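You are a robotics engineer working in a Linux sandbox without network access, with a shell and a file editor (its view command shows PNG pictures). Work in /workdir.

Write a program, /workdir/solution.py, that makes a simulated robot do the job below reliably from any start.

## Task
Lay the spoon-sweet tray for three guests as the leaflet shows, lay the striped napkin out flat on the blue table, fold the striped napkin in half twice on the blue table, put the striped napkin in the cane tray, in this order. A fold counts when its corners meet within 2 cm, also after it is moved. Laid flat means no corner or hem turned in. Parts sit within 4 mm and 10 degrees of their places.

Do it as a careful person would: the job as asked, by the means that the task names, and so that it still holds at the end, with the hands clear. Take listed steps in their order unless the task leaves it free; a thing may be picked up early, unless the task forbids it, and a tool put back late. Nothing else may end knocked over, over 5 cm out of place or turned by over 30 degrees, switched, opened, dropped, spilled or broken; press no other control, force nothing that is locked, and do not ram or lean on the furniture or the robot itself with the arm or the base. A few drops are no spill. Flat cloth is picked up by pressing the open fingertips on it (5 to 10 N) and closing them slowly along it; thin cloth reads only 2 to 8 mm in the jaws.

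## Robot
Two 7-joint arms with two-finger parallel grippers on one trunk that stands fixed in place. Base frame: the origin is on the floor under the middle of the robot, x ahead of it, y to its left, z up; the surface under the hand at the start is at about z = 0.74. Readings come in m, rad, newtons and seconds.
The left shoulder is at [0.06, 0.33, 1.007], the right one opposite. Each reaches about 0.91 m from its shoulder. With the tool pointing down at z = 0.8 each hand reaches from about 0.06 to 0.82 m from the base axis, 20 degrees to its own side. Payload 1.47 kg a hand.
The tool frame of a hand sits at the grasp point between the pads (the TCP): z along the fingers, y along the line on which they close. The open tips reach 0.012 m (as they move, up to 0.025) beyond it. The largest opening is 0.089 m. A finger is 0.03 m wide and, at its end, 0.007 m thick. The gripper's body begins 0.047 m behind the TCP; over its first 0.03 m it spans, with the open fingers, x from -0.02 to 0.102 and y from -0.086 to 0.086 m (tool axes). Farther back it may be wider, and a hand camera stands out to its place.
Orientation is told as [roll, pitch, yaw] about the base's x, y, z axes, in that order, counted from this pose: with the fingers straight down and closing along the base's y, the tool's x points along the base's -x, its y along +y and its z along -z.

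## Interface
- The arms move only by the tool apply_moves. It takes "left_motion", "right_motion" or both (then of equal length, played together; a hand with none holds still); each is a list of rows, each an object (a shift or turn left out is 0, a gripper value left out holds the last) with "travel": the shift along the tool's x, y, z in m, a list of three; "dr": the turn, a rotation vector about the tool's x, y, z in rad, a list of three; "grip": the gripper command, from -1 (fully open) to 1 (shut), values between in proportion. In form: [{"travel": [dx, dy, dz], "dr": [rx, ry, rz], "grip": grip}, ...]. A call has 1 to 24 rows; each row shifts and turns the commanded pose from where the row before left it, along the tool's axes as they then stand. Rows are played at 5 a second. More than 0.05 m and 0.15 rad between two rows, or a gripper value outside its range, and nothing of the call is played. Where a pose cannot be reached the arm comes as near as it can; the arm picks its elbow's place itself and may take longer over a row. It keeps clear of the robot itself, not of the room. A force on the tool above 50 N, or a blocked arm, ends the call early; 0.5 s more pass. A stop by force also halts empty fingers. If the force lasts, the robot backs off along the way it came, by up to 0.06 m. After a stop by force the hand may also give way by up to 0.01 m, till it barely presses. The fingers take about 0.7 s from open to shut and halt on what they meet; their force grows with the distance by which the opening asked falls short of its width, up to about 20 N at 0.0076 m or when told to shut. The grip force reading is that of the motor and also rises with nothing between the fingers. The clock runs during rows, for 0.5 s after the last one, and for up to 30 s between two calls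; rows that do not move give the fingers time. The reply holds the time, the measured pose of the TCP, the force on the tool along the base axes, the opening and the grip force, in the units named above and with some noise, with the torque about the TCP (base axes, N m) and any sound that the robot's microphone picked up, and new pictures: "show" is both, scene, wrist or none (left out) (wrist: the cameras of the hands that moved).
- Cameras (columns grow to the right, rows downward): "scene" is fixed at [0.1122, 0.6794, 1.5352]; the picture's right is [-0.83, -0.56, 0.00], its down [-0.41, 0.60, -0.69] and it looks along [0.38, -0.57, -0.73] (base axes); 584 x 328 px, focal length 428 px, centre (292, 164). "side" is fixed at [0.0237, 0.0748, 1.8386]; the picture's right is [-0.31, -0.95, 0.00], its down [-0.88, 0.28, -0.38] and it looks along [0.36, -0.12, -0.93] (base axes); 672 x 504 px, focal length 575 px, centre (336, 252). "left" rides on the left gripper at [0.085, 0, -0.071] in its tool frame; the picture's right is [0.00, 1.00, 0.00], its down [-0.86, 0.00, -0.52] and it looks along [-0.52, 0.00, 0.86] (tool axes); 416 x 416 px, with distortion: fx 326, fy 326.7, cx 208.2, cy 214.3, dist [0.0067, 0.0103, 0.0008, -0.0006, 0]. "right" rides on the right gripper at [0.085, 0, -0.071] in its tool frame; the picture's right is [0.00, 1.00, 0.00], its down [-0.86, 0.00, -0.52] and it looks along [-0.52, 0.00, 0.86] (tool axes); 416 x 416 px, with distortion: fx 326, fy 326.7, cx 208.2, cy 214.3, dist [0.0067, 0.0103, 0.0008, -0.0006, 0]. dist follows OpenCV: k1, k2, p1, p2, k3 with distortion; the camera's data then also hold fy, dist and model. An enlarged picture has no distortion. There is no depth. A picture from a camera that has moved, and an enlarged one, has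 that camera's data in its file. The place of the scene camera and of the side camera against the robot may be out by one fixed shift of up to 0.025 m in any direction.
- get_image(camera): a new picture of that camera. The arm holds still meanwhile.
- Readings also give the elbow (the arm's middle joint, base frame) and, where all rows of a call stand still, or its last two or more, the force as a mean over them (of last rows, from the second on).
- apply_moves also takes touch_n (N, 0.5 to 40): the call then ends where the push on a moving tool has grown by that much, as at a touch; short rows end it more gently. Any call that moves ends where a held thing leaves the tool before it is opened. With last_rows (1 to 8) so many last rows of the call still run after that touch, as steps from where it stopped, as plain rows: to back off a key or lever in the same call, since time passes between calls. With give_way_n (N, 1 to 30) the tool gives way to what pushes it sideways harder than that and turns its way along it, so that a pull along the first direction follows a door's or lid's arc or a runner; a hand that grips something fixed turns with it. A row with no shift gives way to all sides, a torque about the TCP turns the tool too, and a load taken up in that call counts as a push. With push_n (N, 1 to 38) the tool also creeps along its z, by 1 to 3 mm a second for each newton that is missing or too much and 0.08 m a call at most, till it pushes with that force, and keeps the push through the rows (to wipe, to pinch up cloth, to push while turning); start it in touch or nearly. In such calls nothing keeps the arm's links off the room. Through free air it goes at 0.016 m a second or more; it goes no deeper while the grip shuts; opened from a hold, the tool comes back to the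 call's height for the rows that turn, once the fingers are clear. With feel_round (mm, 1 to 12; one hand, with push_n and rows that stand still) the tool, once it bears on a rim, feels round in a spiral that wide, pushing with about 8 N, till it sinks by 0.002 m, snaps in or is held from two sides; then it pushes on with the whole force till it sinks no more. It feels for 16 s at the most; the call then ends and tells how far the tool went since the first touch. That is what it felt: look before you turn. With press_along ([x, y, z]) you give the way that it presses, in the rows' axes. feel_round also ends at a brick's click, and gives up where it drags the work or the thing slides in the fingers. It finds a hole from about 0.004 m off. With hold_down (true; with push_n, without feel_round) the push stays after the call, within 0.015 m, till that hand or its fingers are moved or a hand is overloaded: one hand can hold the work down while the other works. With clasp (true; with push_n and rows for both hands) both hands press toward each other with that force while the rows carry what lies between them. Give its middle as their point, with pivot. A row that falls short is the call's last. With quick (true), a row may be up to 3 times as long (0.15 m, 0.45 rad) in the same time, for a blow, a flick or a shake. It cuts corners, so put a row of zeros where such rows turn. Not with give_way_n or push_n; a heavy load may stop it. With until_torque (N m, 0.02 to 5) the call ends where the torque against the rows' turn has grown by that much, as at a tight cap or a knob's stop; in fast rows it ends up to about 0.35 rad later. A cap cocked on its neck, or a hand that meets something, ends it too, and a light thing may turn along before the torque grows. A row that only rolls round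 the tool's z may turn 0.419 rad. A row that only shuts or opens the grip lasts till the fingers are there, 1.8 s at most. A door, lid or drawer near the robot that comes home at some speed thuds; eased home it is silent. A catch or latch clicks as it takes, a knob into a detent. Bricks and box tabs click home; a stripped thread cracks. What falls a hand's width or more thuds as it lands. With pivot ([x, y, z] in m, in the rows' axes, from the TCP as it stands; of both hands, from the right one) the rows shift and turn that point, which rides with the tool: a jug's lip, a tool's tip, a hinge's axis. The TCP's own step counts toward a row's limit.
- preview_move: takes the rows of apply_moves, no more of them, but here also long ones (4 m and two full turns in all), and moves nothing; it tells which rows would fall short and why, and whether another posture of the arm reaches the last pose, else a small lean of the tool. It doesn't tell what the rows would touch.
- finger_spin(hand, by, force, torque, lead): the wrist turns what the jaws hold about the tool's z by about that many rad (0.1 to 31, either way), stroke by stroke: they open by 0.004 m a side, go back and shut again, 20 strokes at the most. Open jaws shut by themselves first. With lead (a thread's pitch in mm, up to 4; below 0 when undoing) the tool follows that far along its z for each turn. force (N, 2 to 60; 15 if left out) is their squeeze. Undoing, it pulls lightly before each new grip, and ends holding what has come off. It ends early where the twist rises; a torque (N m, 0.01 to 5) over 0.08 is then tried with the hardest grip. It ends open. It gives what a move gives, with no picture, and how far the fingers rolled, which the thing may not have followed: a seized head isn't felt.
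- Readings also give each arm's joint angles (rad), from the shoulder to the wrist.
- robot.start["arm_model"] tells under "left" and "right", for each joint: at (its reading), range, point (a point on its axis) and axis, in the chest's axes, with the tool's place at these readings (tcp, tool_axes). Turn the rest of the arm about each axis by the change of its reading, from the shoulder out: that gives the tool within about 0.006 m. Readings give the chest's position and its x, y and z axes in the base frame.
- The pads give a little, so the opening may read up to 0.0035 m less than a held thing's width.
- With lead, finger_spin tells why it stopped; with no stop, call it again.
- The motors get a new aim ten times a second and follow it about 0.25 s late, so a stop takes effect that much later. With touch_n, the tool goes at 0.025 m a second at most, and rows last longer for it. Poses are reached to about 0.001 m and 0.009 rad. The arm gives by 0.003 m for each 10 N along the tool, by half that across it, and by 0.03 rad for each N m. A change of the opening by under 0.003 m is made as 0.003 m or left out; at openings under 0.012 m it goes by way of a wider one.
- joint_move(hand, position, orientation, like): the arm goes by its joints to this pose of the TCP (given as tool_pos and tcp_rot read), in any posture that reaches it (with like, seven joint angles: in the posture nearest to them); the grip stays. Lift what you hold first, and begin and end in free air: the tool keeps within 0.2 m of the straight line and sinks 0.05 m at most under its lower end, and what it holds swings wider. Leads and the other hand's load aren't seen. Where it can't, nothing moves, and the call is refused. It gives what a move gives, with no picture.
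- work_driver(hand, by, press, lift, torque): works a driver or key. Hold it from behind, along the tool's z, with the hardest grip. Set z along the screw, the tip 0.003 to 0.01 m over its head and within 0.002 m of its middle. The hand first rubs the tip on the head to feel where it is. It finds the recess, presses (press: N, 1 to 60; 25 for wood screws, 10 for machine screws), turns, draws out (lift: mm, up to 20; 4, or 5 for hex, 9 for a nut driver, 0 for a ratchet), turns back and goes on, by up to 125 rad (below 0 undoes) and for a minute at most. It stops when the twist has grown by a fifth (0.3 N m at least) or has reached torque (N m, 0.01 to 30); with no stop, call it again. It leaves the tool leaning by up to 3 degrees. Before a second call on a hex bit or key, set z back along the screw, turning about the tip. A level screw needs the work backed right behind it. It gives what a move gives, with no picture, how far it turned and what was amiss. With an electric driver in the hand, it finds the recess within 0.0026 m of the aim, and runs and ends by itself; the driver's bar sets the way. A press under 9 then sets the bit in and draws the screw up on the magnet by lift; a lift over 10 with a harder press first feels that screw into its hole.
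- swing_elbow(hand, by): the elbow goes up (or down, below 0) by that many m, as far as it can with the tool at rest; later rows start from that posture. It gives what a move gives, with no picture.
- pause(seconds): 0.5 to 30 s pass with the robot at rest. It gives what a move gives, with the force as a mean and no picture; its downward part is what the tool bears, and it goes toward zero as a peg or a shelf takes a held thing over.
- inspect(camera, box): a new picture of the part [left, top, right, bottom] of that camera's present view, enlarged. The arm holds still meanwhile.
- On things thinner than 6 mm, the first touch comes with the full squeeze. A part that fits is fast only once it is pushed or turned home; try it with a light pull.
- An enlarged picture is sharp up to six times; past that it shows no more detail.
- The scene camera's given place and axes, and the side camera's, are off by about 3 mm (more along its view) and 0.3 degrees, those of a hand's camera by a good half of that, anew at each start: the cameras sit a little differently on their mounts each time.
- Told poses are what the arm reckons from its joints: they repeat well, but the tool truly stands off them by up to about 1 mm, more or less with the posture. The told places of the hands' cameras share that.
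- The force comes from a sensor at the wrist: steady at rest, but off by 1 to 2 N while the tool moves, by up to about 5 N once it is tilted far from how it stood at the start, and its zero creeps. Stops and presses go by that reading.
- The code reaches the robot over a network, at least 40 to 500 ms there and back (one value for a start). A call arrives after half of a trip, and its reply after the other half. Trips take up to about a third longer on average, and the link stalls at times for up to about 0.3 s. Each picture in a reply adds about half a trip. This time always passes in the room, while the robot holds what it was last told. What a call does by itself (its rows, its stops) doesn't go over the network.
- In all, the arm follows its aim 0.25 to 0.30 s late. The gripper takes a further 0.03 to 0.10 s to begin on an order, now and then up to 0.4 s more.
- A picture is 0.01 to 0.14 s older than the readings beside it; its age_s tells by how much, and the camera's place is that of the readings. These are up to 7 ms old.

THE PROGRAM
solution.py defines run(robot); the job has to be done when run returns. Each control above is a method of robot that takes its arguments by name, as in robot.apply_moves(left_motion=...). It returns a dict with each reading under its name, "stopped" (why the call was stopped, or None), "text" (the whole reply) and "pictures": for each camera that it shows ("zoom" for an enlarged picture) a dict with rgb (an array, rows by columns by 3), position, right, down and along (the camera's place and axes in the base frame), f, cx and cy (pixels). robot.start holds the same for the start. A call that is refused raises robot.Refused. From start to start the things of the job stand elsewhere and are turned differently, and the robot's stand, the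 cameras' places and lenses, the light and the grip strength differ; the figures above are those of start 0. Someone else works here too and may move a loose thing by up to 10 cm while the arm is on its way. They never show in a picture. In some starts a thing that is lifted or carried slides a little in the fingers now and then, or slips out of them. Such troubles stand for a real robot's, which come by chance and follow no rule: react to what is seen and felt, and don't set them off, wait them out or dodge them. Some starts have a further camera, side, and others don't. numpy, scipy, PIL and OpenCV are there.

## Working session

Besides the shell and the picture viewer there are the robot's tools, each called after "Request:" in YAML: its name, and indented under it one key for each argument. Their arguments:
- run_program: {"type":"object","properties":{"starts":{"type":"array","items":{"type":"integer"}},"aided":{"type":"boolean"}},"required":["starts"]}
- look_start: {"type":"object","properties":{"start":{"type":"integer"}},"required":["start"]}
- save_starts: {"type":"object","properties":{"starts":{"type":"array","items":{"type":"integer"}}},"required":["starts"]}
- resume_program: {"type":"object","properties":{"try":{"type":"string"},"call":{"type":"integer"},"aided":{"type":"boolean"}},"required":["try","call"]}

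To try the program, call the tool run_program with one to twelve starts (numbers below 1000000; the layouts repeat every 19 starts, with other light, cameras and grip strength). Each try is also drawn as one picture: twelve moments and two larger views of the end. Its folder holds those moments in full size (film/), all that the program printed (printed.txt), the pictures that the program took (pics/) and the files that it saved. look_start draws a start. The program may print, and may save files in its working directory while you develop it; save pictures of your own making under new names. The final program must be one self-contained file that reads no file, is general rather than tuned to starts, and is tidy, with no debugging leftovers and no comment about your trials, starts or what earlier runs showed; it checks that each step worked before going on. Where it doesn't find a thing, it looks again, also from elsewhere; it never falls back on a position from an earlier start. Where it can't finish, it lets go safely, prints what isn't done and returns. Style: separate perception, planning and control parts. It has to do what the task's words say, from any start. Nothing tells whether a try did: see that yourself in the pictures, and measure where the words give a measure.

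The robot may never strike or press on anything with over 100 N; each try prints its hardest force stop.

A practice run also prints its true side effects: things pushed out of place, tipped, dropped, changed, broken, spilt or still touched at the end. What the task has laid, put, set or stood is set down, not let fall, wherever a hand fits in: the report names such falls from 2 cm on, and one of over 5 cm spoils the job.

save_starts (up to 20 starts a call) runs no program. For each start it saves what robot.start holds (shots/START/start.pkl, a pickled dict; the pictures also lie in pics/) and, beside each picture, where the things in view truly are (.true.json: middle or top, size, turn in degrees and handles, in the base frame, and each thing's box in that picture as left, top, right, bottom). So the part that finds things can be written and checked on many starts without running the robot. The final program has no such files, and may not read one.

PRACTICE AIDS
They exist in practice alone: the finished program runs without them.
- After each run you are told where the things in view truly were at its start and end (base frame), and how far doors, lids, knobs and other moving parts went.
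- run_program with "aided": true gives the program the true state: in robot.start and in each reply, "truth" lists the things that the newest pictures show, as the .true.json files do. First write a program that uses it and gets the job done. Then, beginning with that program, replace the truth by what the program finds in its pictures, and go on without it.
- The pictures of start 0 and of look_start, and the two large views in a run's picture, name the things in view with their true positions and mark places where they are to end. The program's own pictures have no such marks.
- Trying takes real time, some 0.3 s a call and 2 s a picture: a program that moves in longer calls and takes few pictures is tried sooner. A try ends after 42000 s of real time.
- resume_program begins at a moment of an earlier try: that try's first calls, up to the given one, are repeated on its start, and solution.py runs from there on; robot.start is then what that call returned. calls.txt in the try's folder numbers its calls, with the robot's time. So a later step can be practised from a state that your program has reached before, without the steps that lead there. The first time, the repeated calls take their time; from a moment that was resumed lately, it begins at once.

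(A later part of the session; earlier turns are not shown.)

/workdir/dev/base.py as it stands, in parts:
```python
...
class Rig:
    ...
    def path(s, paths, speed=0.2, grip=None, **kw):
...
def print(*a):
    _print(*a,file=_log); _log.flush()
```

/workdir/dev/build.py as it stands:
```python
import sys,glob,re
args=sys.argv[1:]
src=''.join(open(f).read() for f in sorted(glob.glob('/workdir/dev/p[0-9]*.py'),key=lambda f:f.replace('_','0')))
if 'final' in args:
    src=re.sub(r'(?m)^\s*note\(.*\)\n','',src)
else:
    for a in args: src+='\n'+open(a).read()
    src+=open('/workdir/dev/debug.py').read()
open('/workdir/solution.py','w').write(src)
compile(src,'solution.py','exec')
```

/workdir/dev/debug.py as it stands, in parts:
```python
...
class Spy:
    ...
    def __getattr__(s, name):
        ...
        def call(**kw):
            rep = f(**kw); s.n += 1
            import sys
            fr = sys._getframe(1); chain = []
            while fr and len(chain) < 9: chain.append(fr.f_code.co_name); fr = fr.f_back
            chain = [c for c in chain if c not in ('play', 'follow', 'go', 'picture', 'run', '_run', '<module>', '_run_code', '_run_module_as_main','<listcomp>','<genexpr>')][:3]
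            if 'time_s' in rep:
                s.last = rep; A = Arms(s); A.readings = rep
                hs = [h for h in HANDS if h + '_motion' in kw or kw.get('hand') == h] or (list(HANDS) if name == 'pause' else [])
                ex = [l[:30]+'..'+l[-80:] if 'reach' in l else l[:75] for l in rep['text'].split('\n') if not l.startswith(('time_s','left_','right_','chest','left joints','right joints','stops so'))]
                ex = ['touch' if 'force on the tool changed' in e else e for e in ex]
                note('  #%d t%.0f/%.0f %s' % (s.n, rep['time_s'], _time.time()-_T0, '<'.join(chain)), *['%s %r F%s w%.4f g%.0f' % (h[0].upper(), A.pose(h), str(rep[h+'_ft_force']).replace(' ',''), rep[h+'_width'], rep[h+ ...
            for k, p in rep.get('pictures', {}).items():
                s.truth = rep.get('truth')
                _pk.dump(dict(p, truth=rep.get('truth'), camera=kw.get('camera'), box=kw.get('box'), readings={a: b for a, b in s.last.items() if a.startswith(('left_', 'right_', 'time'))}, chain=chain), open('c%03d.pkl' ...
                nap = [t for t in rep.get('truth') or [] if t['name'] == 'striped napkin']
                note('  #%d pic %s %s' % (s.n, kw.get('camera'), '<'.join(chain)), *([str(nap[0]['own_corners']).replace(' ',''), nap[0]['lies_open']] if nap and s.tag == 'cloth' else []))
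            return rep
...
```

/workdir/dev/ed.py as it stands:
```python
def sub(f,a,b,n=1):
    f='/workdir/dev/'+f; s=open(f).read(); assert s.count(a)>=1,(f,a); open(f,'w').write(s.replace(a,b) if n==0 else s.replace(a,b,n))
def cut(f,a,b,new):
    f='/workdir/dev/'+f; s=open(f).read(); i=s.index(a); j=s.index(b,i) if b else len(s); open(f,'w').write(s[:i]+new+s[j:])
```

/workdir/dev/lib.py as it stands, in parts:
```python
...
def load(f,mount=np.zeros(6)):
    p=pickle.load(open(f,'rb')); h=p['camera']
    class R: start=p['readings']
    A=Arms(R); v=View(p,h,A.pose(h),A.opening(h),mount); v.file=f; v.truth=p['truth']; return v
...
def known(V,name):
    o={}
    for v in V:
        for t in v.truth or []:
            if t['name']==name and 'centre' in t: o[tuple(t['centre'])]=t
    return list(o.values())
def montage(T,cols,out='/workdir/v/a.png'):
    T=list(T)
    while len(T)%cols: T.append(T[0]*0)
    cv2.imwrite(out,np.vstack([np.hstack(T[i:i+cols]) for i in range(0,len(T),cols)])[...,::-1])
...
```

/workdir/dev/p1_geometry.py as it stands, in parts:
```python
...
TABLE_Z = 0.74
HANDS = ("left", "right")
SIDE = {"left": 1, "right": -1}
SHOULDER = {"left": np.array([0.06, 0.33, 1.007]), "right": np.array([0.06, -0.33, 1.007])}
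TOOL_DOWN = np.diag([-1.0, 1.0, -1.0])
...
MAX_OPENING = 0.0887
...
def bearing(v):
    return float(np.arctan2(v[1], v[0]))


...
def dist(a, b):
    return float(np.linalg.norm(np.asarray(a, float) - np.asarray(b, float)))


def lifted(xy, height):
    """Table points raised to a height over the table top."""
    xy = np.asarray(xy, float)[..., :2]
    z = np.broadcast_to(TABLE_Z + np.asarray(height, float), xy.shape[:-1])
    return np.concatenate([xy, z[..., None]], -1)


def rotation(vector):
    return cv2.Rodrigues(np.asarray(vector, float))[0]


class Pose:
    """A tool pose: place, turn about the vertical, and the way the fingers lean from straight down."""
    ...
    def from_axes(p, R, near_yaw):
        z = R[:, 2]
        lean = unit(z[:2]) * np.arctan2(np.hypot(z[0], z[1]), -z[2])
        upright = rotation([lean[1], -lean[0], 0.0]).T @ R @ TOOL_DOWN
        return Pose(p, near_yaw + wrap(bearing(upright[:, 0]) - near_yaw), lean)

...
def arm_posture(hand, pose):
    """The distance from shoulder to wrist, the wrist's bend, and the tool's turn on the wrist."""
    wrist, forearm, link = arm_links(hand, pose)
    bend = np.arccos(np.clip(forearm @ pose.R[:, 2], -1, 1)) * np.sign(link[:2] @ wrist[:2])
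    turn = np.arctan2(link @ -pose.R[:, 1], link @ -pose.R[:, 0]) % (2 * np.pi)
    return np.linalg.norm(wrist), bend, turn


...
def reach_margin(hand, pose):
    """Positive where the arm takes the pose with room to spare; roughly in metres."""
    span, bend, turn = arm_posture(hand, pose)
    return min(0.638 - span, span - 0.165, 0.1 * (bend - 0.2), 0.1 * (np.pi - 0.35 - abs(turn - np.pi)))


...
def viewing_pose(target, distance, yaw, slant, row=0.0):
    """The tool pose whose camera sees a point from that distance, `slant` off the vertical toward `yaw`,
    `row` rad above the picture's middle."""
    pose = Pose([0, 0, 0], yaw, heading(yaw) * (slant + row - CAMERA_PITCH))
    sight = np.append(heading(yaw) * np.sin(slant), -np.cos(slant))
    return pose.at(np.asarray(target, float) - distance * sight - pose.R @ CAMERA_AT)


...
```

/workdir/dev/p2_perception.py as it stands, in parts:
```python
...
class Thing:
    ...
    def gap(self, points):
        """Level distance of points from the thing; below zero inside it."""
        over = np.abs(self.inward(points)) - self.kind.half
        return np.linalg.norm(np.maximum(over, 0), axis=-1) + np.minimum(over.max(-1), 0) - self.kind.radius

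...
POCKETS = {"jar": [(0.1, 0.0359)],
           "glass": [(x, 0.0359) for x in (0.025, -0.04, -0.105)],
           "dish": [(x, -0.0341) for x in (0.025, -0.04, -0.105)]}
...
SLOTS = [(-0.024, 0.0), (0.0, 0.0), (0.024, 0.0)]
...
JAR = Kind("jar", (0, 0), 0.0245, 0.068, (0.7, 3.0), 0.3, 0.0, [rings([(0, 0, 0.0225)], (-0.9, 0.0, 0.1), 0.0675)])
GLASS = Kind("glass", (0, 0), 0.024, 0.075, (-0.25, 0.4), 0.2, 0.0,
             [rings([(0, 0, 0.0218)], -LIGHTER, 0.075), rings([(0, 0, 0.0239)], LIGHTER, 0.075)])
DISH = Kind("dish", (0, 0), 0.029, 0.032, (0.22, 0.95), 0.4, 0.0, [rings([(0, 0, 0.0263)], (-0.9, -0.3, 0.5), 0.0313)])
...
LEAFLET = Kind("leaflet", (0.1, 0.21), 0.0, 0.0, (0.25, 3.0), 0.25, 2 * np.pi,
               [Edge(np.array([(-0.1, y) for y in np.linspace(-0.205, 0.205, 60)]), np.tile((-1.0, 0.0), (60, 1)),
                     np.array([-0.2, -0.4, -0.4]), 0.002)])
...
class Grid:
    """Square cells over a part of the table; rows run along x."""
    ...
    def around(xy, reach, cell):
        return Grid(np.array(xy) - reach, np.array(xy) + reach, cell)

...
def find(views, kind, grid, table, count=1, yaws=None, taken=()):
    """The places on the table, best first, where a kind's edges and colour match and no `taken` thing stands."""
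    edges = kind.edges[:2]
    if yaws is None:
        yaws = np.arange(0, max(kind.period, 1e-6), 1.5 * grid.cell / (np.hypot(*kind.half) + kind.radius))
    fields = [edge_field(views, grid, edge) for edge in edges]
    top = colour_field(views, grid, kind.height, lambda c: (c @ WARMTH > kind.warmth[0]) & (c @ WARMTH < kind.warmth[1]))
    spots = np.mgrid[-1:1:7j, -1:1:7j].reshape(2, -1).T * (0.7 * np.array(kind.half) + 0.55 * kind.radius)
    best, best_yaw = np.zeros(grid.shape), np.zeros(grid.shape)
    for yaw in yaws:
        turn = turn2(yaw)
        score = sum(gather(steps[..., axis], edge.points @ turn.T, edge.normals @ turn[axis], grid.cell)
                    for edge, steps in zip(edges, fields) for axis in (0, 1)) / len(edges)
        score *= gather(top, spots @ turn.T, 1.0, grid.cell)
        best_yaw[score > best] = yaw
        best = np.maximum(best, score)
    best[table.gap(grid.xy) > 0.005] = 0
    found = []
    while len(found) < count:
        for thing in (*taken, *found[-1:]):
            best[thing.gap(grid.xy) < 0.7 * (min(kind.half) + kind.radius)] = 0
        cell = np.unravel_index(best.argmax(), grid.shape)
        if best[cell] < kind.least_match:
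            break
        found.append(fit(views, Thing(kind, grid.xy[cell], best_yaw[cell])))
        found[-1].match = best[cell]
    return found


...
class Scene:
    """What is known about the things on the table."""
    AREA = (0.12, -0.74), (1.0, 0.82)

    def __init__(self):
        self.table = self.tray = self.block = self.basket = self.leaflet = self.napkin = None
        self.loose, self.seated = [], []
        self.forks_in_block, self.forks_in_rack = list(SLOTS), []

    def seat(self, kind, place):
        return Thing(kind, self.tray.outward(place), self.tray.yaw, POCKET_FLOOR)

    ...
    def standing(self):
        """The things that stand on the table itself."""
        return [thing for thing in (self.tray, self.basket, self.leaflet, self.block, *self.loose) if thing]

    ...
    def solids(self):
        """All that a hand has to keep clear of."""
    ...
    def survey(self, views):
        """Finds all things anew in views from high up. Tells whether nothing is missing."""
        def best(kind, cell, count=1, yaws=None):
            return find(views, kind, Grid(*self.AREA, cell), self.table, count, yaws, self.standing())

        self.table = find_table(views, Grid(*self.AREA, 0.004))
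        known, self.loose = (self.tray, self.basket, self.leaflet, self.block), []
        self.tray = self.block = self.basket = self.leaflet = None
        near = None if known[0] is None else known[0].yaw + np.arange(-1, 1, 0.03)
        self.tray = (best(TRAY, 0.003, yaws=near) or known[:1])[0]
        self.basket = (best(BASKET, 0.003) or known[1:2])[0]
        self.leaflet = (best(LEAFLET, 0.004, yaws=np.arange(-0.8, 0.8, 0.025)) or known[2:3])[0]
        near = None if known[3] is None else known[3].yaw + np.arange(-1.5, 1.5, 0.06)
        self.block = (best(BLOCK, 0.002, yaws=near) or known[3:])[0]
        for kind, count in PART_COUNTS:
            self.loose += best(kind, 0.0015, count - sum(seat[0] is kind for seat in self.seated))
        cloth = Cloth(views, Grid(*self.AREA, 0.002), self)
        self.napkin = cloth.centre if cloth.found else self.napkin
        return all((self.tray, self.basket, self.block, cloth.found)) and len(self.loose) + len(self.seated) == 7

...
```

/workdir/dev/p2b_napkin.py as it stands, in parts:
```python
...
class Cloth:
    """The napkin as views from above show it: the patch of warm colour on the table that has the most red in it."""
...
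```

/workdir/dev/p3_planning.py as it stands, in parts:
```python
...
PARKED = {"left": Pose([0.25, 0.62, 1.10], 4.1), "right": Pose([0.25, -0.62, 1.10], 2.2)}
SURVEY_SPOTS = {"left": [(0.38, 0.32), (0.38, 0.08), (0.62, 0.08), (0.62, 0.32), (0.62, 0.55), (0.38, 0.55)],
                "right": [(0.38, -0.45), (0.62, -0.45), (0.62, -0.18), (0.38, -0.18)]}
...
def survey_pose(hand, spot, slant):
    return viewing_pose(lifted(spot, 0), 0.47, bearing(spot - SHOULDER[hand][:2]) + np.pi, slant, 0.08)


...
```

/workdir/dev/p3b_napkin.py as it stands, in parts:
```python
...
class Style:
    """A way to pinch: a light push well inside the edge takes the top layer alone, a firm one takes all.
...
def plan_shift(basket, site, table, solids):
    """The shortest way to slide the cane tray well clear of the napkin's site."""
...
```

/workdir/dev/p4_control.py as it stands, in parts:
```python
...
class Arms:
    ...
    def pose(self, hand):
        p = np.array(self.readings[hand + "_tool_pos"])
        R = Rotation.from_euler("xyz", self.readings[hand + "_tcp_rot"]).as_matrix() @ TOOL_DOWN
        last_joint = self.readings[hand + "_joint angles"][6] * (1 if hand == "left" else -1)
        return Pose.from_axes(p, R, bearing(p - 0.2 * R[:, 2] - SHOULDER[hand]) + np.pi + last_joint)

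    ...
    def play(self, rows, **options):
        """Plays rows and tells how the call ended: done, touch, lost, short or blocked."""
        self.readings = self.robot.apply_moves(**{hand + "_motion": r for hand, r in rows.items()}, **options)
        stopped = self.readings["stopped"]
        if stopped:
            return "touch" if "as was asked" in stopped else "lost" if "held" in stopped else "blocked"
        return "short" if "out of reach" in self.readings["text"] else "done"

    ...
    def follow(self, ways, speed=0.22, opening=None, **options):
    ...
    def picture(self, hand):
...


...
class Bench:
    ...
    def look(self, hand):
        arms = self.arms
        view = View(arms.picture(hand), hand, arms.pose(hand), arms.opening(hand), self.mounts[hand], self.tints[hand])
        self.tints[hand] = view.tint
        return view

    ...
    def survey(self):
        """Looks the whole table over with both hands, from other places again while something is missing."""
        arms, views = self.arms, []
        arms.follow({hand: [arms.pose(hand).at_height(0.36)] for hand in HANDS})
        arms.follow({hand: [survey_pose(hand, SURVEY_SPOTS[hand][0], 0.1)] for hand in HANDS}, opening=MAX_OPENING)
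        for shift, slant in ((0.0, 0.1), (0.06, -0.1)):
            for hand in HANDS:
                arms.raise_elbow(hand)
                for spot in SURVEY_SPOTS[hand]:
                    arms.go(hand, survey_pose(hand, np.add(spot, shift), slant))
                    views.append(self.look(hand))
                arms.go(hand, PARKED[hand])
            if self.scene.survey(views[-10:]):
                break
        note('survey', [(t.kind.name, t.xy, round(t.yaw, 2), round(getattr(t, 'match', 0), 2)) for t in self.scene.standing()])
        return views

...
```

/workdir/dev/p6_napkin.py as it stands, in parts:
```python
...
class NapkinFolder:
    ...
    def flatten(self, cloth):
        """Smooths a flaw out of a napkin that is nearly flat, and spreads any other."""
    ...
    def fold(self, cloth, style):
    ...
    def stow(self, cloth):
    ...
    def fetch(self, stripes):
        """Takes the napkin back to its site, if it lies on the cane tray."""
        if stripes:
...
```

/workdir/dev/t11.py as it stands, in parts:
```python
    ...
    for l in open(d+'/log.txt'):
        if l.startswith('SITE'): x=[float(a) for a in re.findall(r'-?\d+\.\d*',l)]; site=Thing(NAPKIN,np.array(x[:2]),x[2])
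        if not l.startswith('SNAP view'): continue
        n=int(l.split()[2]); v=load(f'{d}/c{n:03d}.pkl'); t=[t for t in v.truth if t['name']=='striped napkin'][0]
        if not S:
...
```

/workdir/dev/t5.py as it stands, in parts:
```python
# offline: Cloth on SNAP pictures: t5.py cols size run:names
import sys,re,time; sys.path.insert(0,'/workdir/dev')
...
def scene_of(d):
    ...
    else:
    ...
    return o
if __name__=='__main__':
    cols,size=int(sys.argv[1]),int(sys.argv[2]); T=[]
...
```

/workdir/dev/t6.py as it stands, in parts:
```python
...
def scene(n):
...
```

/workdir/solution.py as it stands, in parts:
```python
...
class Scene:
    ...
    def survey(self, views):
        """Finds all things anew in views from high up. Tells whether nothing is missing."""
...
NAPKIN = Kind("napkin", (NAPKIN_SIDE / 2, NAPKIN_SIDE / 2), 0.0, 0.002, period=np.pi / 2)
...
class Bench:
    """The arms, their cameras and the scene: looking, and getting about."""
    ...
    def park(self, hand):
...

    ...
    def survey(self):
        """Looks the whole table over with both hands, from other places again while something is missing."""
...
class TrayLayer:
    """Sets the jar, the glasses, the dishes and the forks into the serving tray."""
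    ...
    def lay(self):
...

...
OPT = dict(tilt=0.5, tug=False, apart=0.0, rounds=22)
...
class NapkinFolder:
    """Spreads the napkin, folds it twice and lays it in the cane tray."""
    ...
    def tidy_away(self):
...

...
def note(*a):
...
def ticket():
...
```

View /workdir/v/a.png

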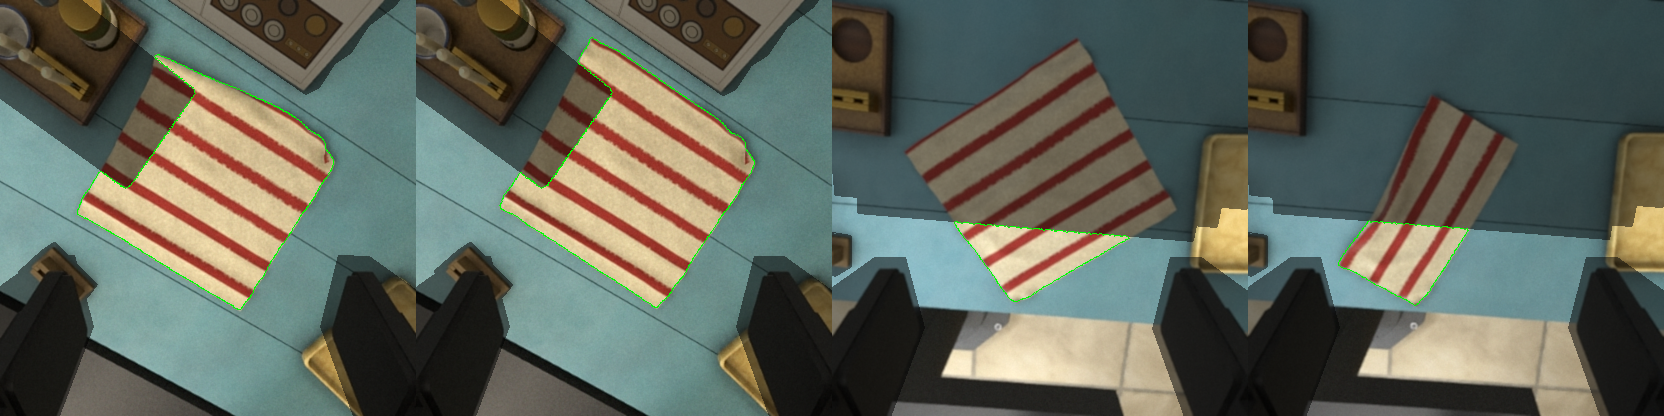

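```bash
cd /workdir; export OMP_NUM_THREADS=1; for s in 160 161 162 163 164 165 166 167 168 169 170 171; do echo -n "$s: "; grep -E "^survey" runs/031_start$s/log.txt | sed -E "s/np.float64//g; s/array//g" | grep -oE "\('leaflet', \([^)]*\), \([^)]*\), \([^)]*\)" | tr -d "()' " | sed 's/leaflet,//' | tr '\n' ' '; echo; done; python3 - <<'E'
import sys; sys.path.insert(0,'/workdir/dev')
from lib import *
V=[load(p) for p in sorted(glob.glob('/workdir/runs/031_start167/c*.pkl'))[:10]]
print({t['name'] for v in V for t in v.truth})
print([t for v in V for t in v.truth if 'leaf' in t['name']][:1])
montage([cv2.resize(v.picture['rgb'],(280,280)) for v in V],5)
E
```

```text
160: [0.871,0.2],0.01,0.68 
161: [0.769,0.1519],-0.07,0.93 [0.7689,0.1519],-0.06,0.93 
162: [0.7594,0.112],0.04,0.91 
163: [0.7391,0.0202],-0.18,0.96 [0.7388,0.0202],-0.18,0.96 
164: [0.8919,0.244],-0.04,0.5 
165: [0.7521,0.156],0.04,0.93 [0.7539,0.1519],0.04,0.95 [0.7539,0.1479],0.04,0.94 [0.7538,0.1479],0.04,0.93 [0.7538,0.1479],0.04,0.93 [0.7536,0.1479],0.04,0.93 [0.7537,0.1479],0.04,0.93 
166: [0.7599,0.224],-0.18,0.95 [0.7599,0.224],-0.18,0.95 
167: [0.9512,0.0521],-0.07,0.5 [0.3734,0.652],0.0,0.51 [0.3735,0.652],0.0,0.53 [0.3735,0.652],0.0,0.52 [0.3732,0.652],0.0,0.53 [0.9524,0.056],-0.08,0.5 [0.9524,0.056],-0.08,0.5 
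168: [0.8481,0.16],-0.12,0.75 [0.8481,0.152],-0.12,0.96 [0.848,0.152],-0.12,0.97 [0.8481,0.152],-0.12,0.97 [0.8484,0.152],-0.12,0.96 [0.8481,0.152],-0.12,0.97 [0.8482,0.152],-0.12,0.97 [0.8481,0.152],-0.12,0.97 
169: [0.7481,0.092],-0.0,0.98 
170: [0.8697,0.1],-0.01,0.61 [0.8673,0.104],-0.01,0.59 
171: [0.8124,-0.008],-0.04,0.81 
{'fork block', 'serving tray', 'guest glass', 'striped napkin', 'blue table', 'cane tray', 'sweet dish', 'fig sweet jar', 'sweet fork'}
[]
```

View /workdir/v/a.png

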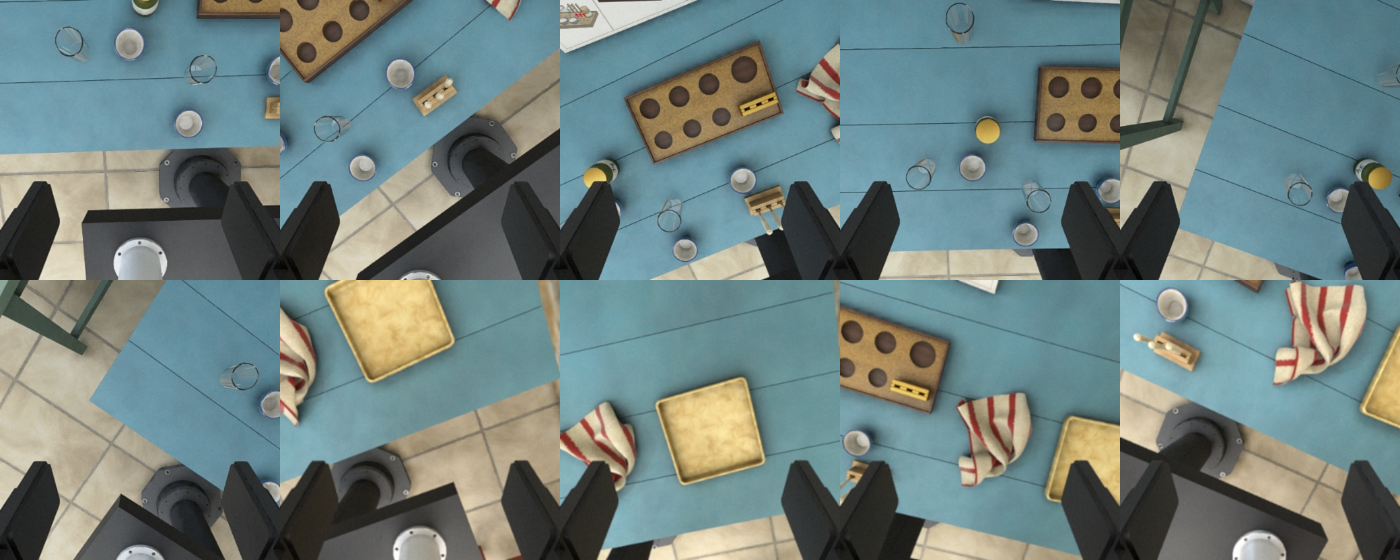

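```bash
cd /workdir/dev; export OMP_NUM_THREADS=1; python3 - <<'E'
from ed import *
sub('p3_planning.py','(0.62, 0.08), (0.62, 0.32)','(0.62, 0.08), (0.84, 0.14), (0.62, 0.32)')
sub('p3_planning.py','''    return viewing_pose(lifted(spot, 0), 0.47, bearing(spot - SHOULDER[hand][:2]) + np.pi, slant, 0.08)''',
'''    out = spot - SHOULDER[hand][:2]
    return viewing_pose(lifted(spot, 0), 0.47, bearing(out) + np.pi, slant - 2 * max(np.linalg.norm(out) - 0.62, 0), 0.08)''')
sub('p4_control.py','''        arms, views = self.arms, []
        arms.follow({hand: [arms.pose''','''        arms = self.arms
        arms.follow({hand: [arms.pose''')
sub('p4_control.py','''(0.06, -0.1)):
''','''(0.06, -0.1)):
            views = []
''')
sub('p4_control.py','views[-10:]','views')
sub('p2_perception.py','''        self.leaflet = (best(LEAFLET, 0.004, yaws=np.arange(-0.8, 0.8, 0.025)) or known[2:3])[0]
''','''        self.leaflet = (find(views, LEAFLET, Grid(*self.BACK, 0.004), None, 1, np.arange(-0.8, 0.8, 0.025), self.standing())
                        or known[2:3])[0]
''')
sub('p2_perception.py','''    AREA = (0.12, -0.74), (1.0, 0.82)
''','''    AREA, BACK = ((0.12, -0.74), (1.0, 0.82)), ((0.55, -0.45), (1.2, 0.6))
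''')
sub('p2_perception.py','''    best[table.gap(grid.xy) > 0.005] = 0
''','''    if table:
        best[table.gap(grid.xy) > 0.005] = 0
''')
E
cat > /tmp/a.py <<'E'
import sys; sys.path.insert(0,'/workdir/dev')
from lib import *
for h in HANDS:
  for sp in SURVEY_SPOTS[h]:
    print(h,sp,[(np.round(p.p,2),round(reach_margin(h,p),3)) for p in (survey_pose(h,np.add(sp,a),b) for a,b in ((0,0.1),(0.06,-0.1)))])
for d in sorted(glob.glob('/workdir/runs/031_*')+glob.glob('/workdir/runs/026_*')):
    last={}; out=[]; td=[int(l.split()[2]) for l in open(d+'/log.txt') if l.startswith('TRAY DONE')]
    for f in sorted(glob.glob(d+'/c*.pkl'),key=lambda f:int(f.split('/c')[-1][:-4])):
        p=pickle.load(open(f,'rb'))
        for t in p['truth'] or []:
            if t['name'] in ('serving tray','fork block','cane tray') and 'centre' in t:
                if t['name'] in last and dist(last[t['name']],t['centre'])>0.012 and 'slide_basket' not in p['chain']: out.append('%s#%s %.0f'%(t['name'][:4],f.split('/c')[-1][:-4],1000*dist(last[t['name']],t['centre'])))
                last[t['name']]=t['centre']
    print(d[-3:],td,out)
E
python3 /tmp/a.py
```

```text
left (0.38, 0.32) [(array([0.37, 0.32, 1.11]), np.float64(0.101)), (array([0.36, 0.37, 1.1 ]), np.float64(0.082))]
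left (0.38, 0.08) [(array([0.37, 0.08, 1.11]), np.float64(0.087)), (array([0.37, 0.18, 1.1 ]), np.float64(0.071))]
left (0.62, 0.08) [(array([0.61, 0.08, 1.11]), np.float64(0.086)), (array([0.58, 0.17, 1.1 ]), np.float64(0.038))]
left (0.84, 0.14) [(array([0.7 , 0.17, 1.08]), np.float64(0.022)), (array([0.67, 0.24, 1.03]), np.float64(-0.006))]
left (0.62, 0.32) [(array([0.61, 0.32, 1.11]), np.float64(0.082)), (array([0.6 , 0.37, 1.1 ]), np.float64(0.048))]
left (0.62, 0.55) [(array([0.61, 0.55, 1.11]), np.float64(0.085)), (array([0.57, 0.56, 1.09]), np.float64(0.026))]
left (0.38, 0.55) [(array([0.37, 0.55, 1.11]), np.float64(0.09)), (array([0.37, 0.56, 1.1 ]), np.float64(0.061))]
right (0.38, -0.45) [(array([ 0.37, -0.45,  1.11]), np.float64(0.097)), (array([ 0.36, -0.38,  1.1 ]), np.float64(0.081))]
right (0.62, -0.45) [(array([ 0.61, -0.45,  1.11]), np.float64(0.083)), (array([ 0.6 , -0.38,  1.1 ]), np.float64(0.048))]
right (0.62, -0.18) [(array([ 0.61, -0.18,  1.11]), np.float64(0.083)), (array([ 0.58, -0.15,  1.1 ]), np.float64(0.036))]
right (0.38, -0.18) [(array([ 0.37, -0.18,  1.11]), np.float64(0.095)), (array([ 0.37, -0.16,  1.1 ]), np.float64(0.069))]
150 [] []
151 [] []
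152 [] []
153 [] []
154 [] []
155 [] []
156 [] []
157 [] []
160 [285] []
161 [371] []
162 [343] []
163 [302] []
164 [263] []
165 [533] []
166 [310] []
167 [354] []
168 [457] []
169 [232] ['serv#031 59', 'serv#033 37']
170 [372] []
171 [322] []
```

```bash
cd /workdir; cat > dev/xg.py <<'E'

_view = NapkinFolder.view
def _vary(self):
    c = _view(self)
    OPT.update(brake=random.choice((1.5, 2.5, 4)), draw=random.choice((12, 18)), glide=random.choice((0.05, 0.09)), run=random.choice((0.02, 0.045)))
    FOLD_STYLES[1] = random.choice([Style(0.05, 20), Style(0.044, 20), Style(0.055, 14), Style(0.05, 28)])
    note('OPT', *['%s=%s' % (k, OPT[k]) for k in ('brake', 'draw', 'glide', 'run')])
    return c
NapkinFolder.view = _vary
def run(robot):
    random.seed(ticket()); OPT.update(rounds=24, again=True)
    B = Bench(robot); B.survey()
    try: TrayLayer(B).lay()
    except Trouble as t: note('TROUBLE', t)
    note('TRAY DONE', robot.n); robot.tag = 'cloth'
    try: NapkinFolder(B).tidy_away()
    except Trouble as t: note('TROUBLE', t)
    for hand in HANDS: B.park(hand)
E
rm -f dev/tickets/*; python3 dev/build.py dev/xg.py; python3 -m pyflakes solution.py 2>/dev/null | head; grep -n "FOLD_OPENING\|CORNER_OPENING\|smooth_out\|misshape\|\.opening\b[^(]" solution.py
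```

```text
999:    tips = [spots[:, None] + side * (FINGERTIP + (0, style.opening / 2)) @ axes for side in (-1, 1)]
1029:                     clearance(swept, hand_points(pinch.style.opening), solids).min() + 0.005)
1062:        pinches[hand] = Pinch(pinch_near(cloth, tip.xy, inward, style), inward, style, inward * style.opening / 2)
1064:    hanging = NAPKIN_SIDE - style.opening * np.cos(style.turn) - style.inset - 0.005
1144:        hanging, raised = length - style.opening / 2, replace(first, height=0.1)
1719:        self.come_over(cloth, {hand: carry.start_pose(hand) for hand in hands}, style.opening)
1734:        self.work_jaws(shifts, next(iter(carry.pinches.values())).style.opening, 3, 6)
```

```bash
cd /workdir; export OMP_NUM_THREADS=1; cat > dev/mock.py <<'E'
# kinematic stand-in, only to catch exceptions
import sys; sys.path.insert(0,'/workdir/dev')
from t5 import *
import lib
class Mock:
    class Refused(Exception): pass
    def __init__(s,v):
        s.start=dict(v.picture['readings']); s.r=dict(s.start); s.v=v; s.n=0; s.floor=0.026; s.held=0.002; s.calls=[]
    def put(s,h,p,R):
        s.r[h+'_tool_pos']=list(p); s.r[h+'_tcp_rot']=list(Rotation.from_matrix(R@TOOL_DOWN).as_euler('xyz'))
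        P=Pose.from_axes(p,R,0); j=list(s.r[h+'_joint angles']); j[6]=(arm_posture(h,P)[2]-np.pi)*SIDE[h]; j[2]=0; s.r[h+'_joint angles']=j
    def apply_moves(s,touch_n=None,**kw):
        s.n+=1; s.r=dict(s.r,stopped=None,text=''); L=set()
        for h in HANDS:
            rows=kw.get(h+'_motion')
            if rows is None: continue
            assert 1<=len(rows)<=24; L.add(len(rows))
            p=np.array(s.r[h+'_tool_pos']); R=Rotation.from_euler('xyz',s.r[h+'_tcp_rot']).as_matrix()@TOOL_DOWN
            for r in rows:
                t=np.array(r.get('travel',[0,0,0])); d=np.array(r.get('dr',[0,0,0.])); assert np.linalg.norm(t)<=0.05 and np.linalg.norm(d)<=0.15 and abs(r.get('grip',0))<=1 and len(t)==3,r
                p=p+R@t; R=R@rotation(d)
                if 'grip' in r: s.r[h+'_width']=max((1-r['grip'])/2*MAX_OPENING,s.held); s.r[h+'_grip_force']=20*(r['grip']>0.95)
                if touch_n and p[2]-TABLE_Z<s.floor: p[2]=TABLE_Z+s.floor; s.r['stopped']='as was asked'; break
            s.put(h,p,R); s.calls.append((h,Pose.from_axes(p,R,0),reach_margin(h,Pose.from_axes(p,R,0))))
        assert len(L)==1
        return s.r
    def get_image(s,camera): return {'pictures':{camera:s.v.picture}}
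    def pause(s,**k): return s.r
    swing_elbow=joint_move=pause
def setup(d,n):
    for l in open(d+'/log.txt'):
        if l.startswith('SITE'): x=[float(a) for a in re.findall(r'-?\d+\.\d*',l)]; site=Thing(NAPKIN,np.array(x[:2]),x[2])
    v=load(f'{d}/c{n:03d}.pkl'); t=[t for t in v.truth if t['name']=='striped napkin'][0]
    S=scene_of(d); S.loose=[]; S.seated=[(k,p) for k in (JAR,GLASS,DISH) for p in POCKETS[k.name]]; S.forks_in_block=[]; S.forks_in_rack=list(SLOTS)
    S.basket.xy=S.basket.xy+plan_shift(S.basket,site,S.table,[q for q in S.solids() if q is not S.basket])
    B=Bench(Mock(v)); B.scene=S; F=NapkinFolder(B); F.site=site
    return F,Cloth([v],Grid.around(t['centre'][:2],0.28,0.001),S)
if __name__=='__main__':
    d='/workdir/runs/031_start160'
    F,c=setup(d,486); F.flatten(c)
    F,c=setup(d,347); F.flatten(c); F.flatten(c)
    for i in range(5): F.flatten(c)
    F,c=setup(d,401); F.fold(c,FOLD_STYLES[0])
    F,c=setup(d,416); F.fold(c,FOLD_STYLES[1]); print(F.arms.robot.n)
    F.find_basket=lambda: F.bench.look('right'); F.arms.robot.held=0.01; F.scene.refresh=lambda *a,**k: True
    try: F.stow(setup(d,431)[1])
    except Setback as e: print(e)
    F.fetch(Thing(NAPKIN,F.scene.basket.xy))
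E
python3 dev/mock.py 2>&1 | cut -c1-200 | grep -v "^EDGE\|^SPAN"
```

```text
SMOOTH Flaw(xy=array([ 0.6142, -0.2284]), outward=array([ 0.9571, -0.2897]), depth=np.float64(0.012649110640673518)) (Stroke(hand='right', start=<lib.Pose object at 0x7f85b72f1fd0>, shift=array([ 0.02
TUG Tip(xy=array([0.376, 0.054]), outward=array([-0.6691,  0.7431]), turn=np.float64(1.2042771838760873), likeness=np.float32(0.11756567)) Line(middle=array([ 0.3488, -0.1323]), yaw=2.963834612632515,
PINCH r2.0 0.02248969485567348 Style(opening=0.038, push=6, cover=0.55, inset=0.0, turn=0.0)
PINCH l2.0 r2.0 -0.00016488392779498168 Style(opening=0.038, push=4, cover=0.5, inset=0.0, turn=1.5707963267948966)
PINCH l2.0 r2.0 -0.00016488392779498168 Style(opening=0.038, push=4, cover=0.5, inset=0.0, turn=1.5707963267948966)
TUG Tip(xy=array([0.498, 0.07 ]), outward=array([0.3827, 0.9239]), turn=np.float64(1.0471975511965976), likeness=np.float32(0.78450924)) Line(middle=array([ 0.6107, -0.2442]), yaw=2.2780972450961725, 
PINCH r2.0 0.03712588349459586 Style(opening=0.038, push=6, cover=0.55, inset=0.0, turn=0.0)
TUG Tip(xy=array([0.498, 0.07 ]), outward=array([0.3827, 0.9239]), turn=np.float64(1.0471975511965976), likeness=np.float32(0.78450924)) Line(middle=array([ 0.6107, -0.2442]), yaw=2.2780972450961725, 
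PINCH r2.0 0.03686945405689433 Style(opening=0.038, push=4, cover=0.5, inset=0.0, turn=1.5707963267948966)
TUG Tip(xy=array([0.498, 0.07 ]), outward=array([0.3827, 0.9239]), turn=np.float64(1.0471975511965976), likeness=np.float32(0.78450924)) Line(middle=array([ 0.6107, -0.2442]), yaw=2.2780972450961725, 
PINCH r2.0 0.03712588349459586 Style(opening=0.044, push=3, cover=1.0, inset=0.025, turn=0.0)
PINCH l2.0 r2.0 0.021111754310909166 Style(opening=0.038, push=3, cover=1.0, inset=0.004, turn=0.0)
FOLD Line(middle=array([ 0.4812, -0.0965]), yaw=1.5597875972283126, span=0.25651651326112324, height=0.1, tilt=0.0) Line(middle=array([ 0.4835, -0.0818]), yaw=np.float64(1.5597875972283126), span=0.25
PINCH l2.0 r2.0 0.008551881211586287 Style(opening=0.044, push=7, cover=1.0, inset=0.0, turn=0.0)
FOLD Line(middle=array([ 0.4837, -0.026 ]), yaw=-0.06334796187723502, span=0.1262693189079322, height=0.1, tilt=0.0) Line(middle=array([ 0.5272, -0.0278]), yaw=np.float64(0.18665203812276498), span=0.
PINCH l2.0 r2.0 0.009269318907932197 Style(opening=0.05, push=20, cover=1.0, inset=0.0, turn=0.0)
10
STOW Line(middle=array([ 0.441, -0.426]), yaw=np.float64(-0.16978079964282397), span=0.0, height=0.01, tilt=0.0) 0.027764007708696373
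it was moved
PINCH r10.0 0.02259702714967814 Style(opening=0.05, push=10, cover=1.0, inset=0.0, turn=0.0)
```

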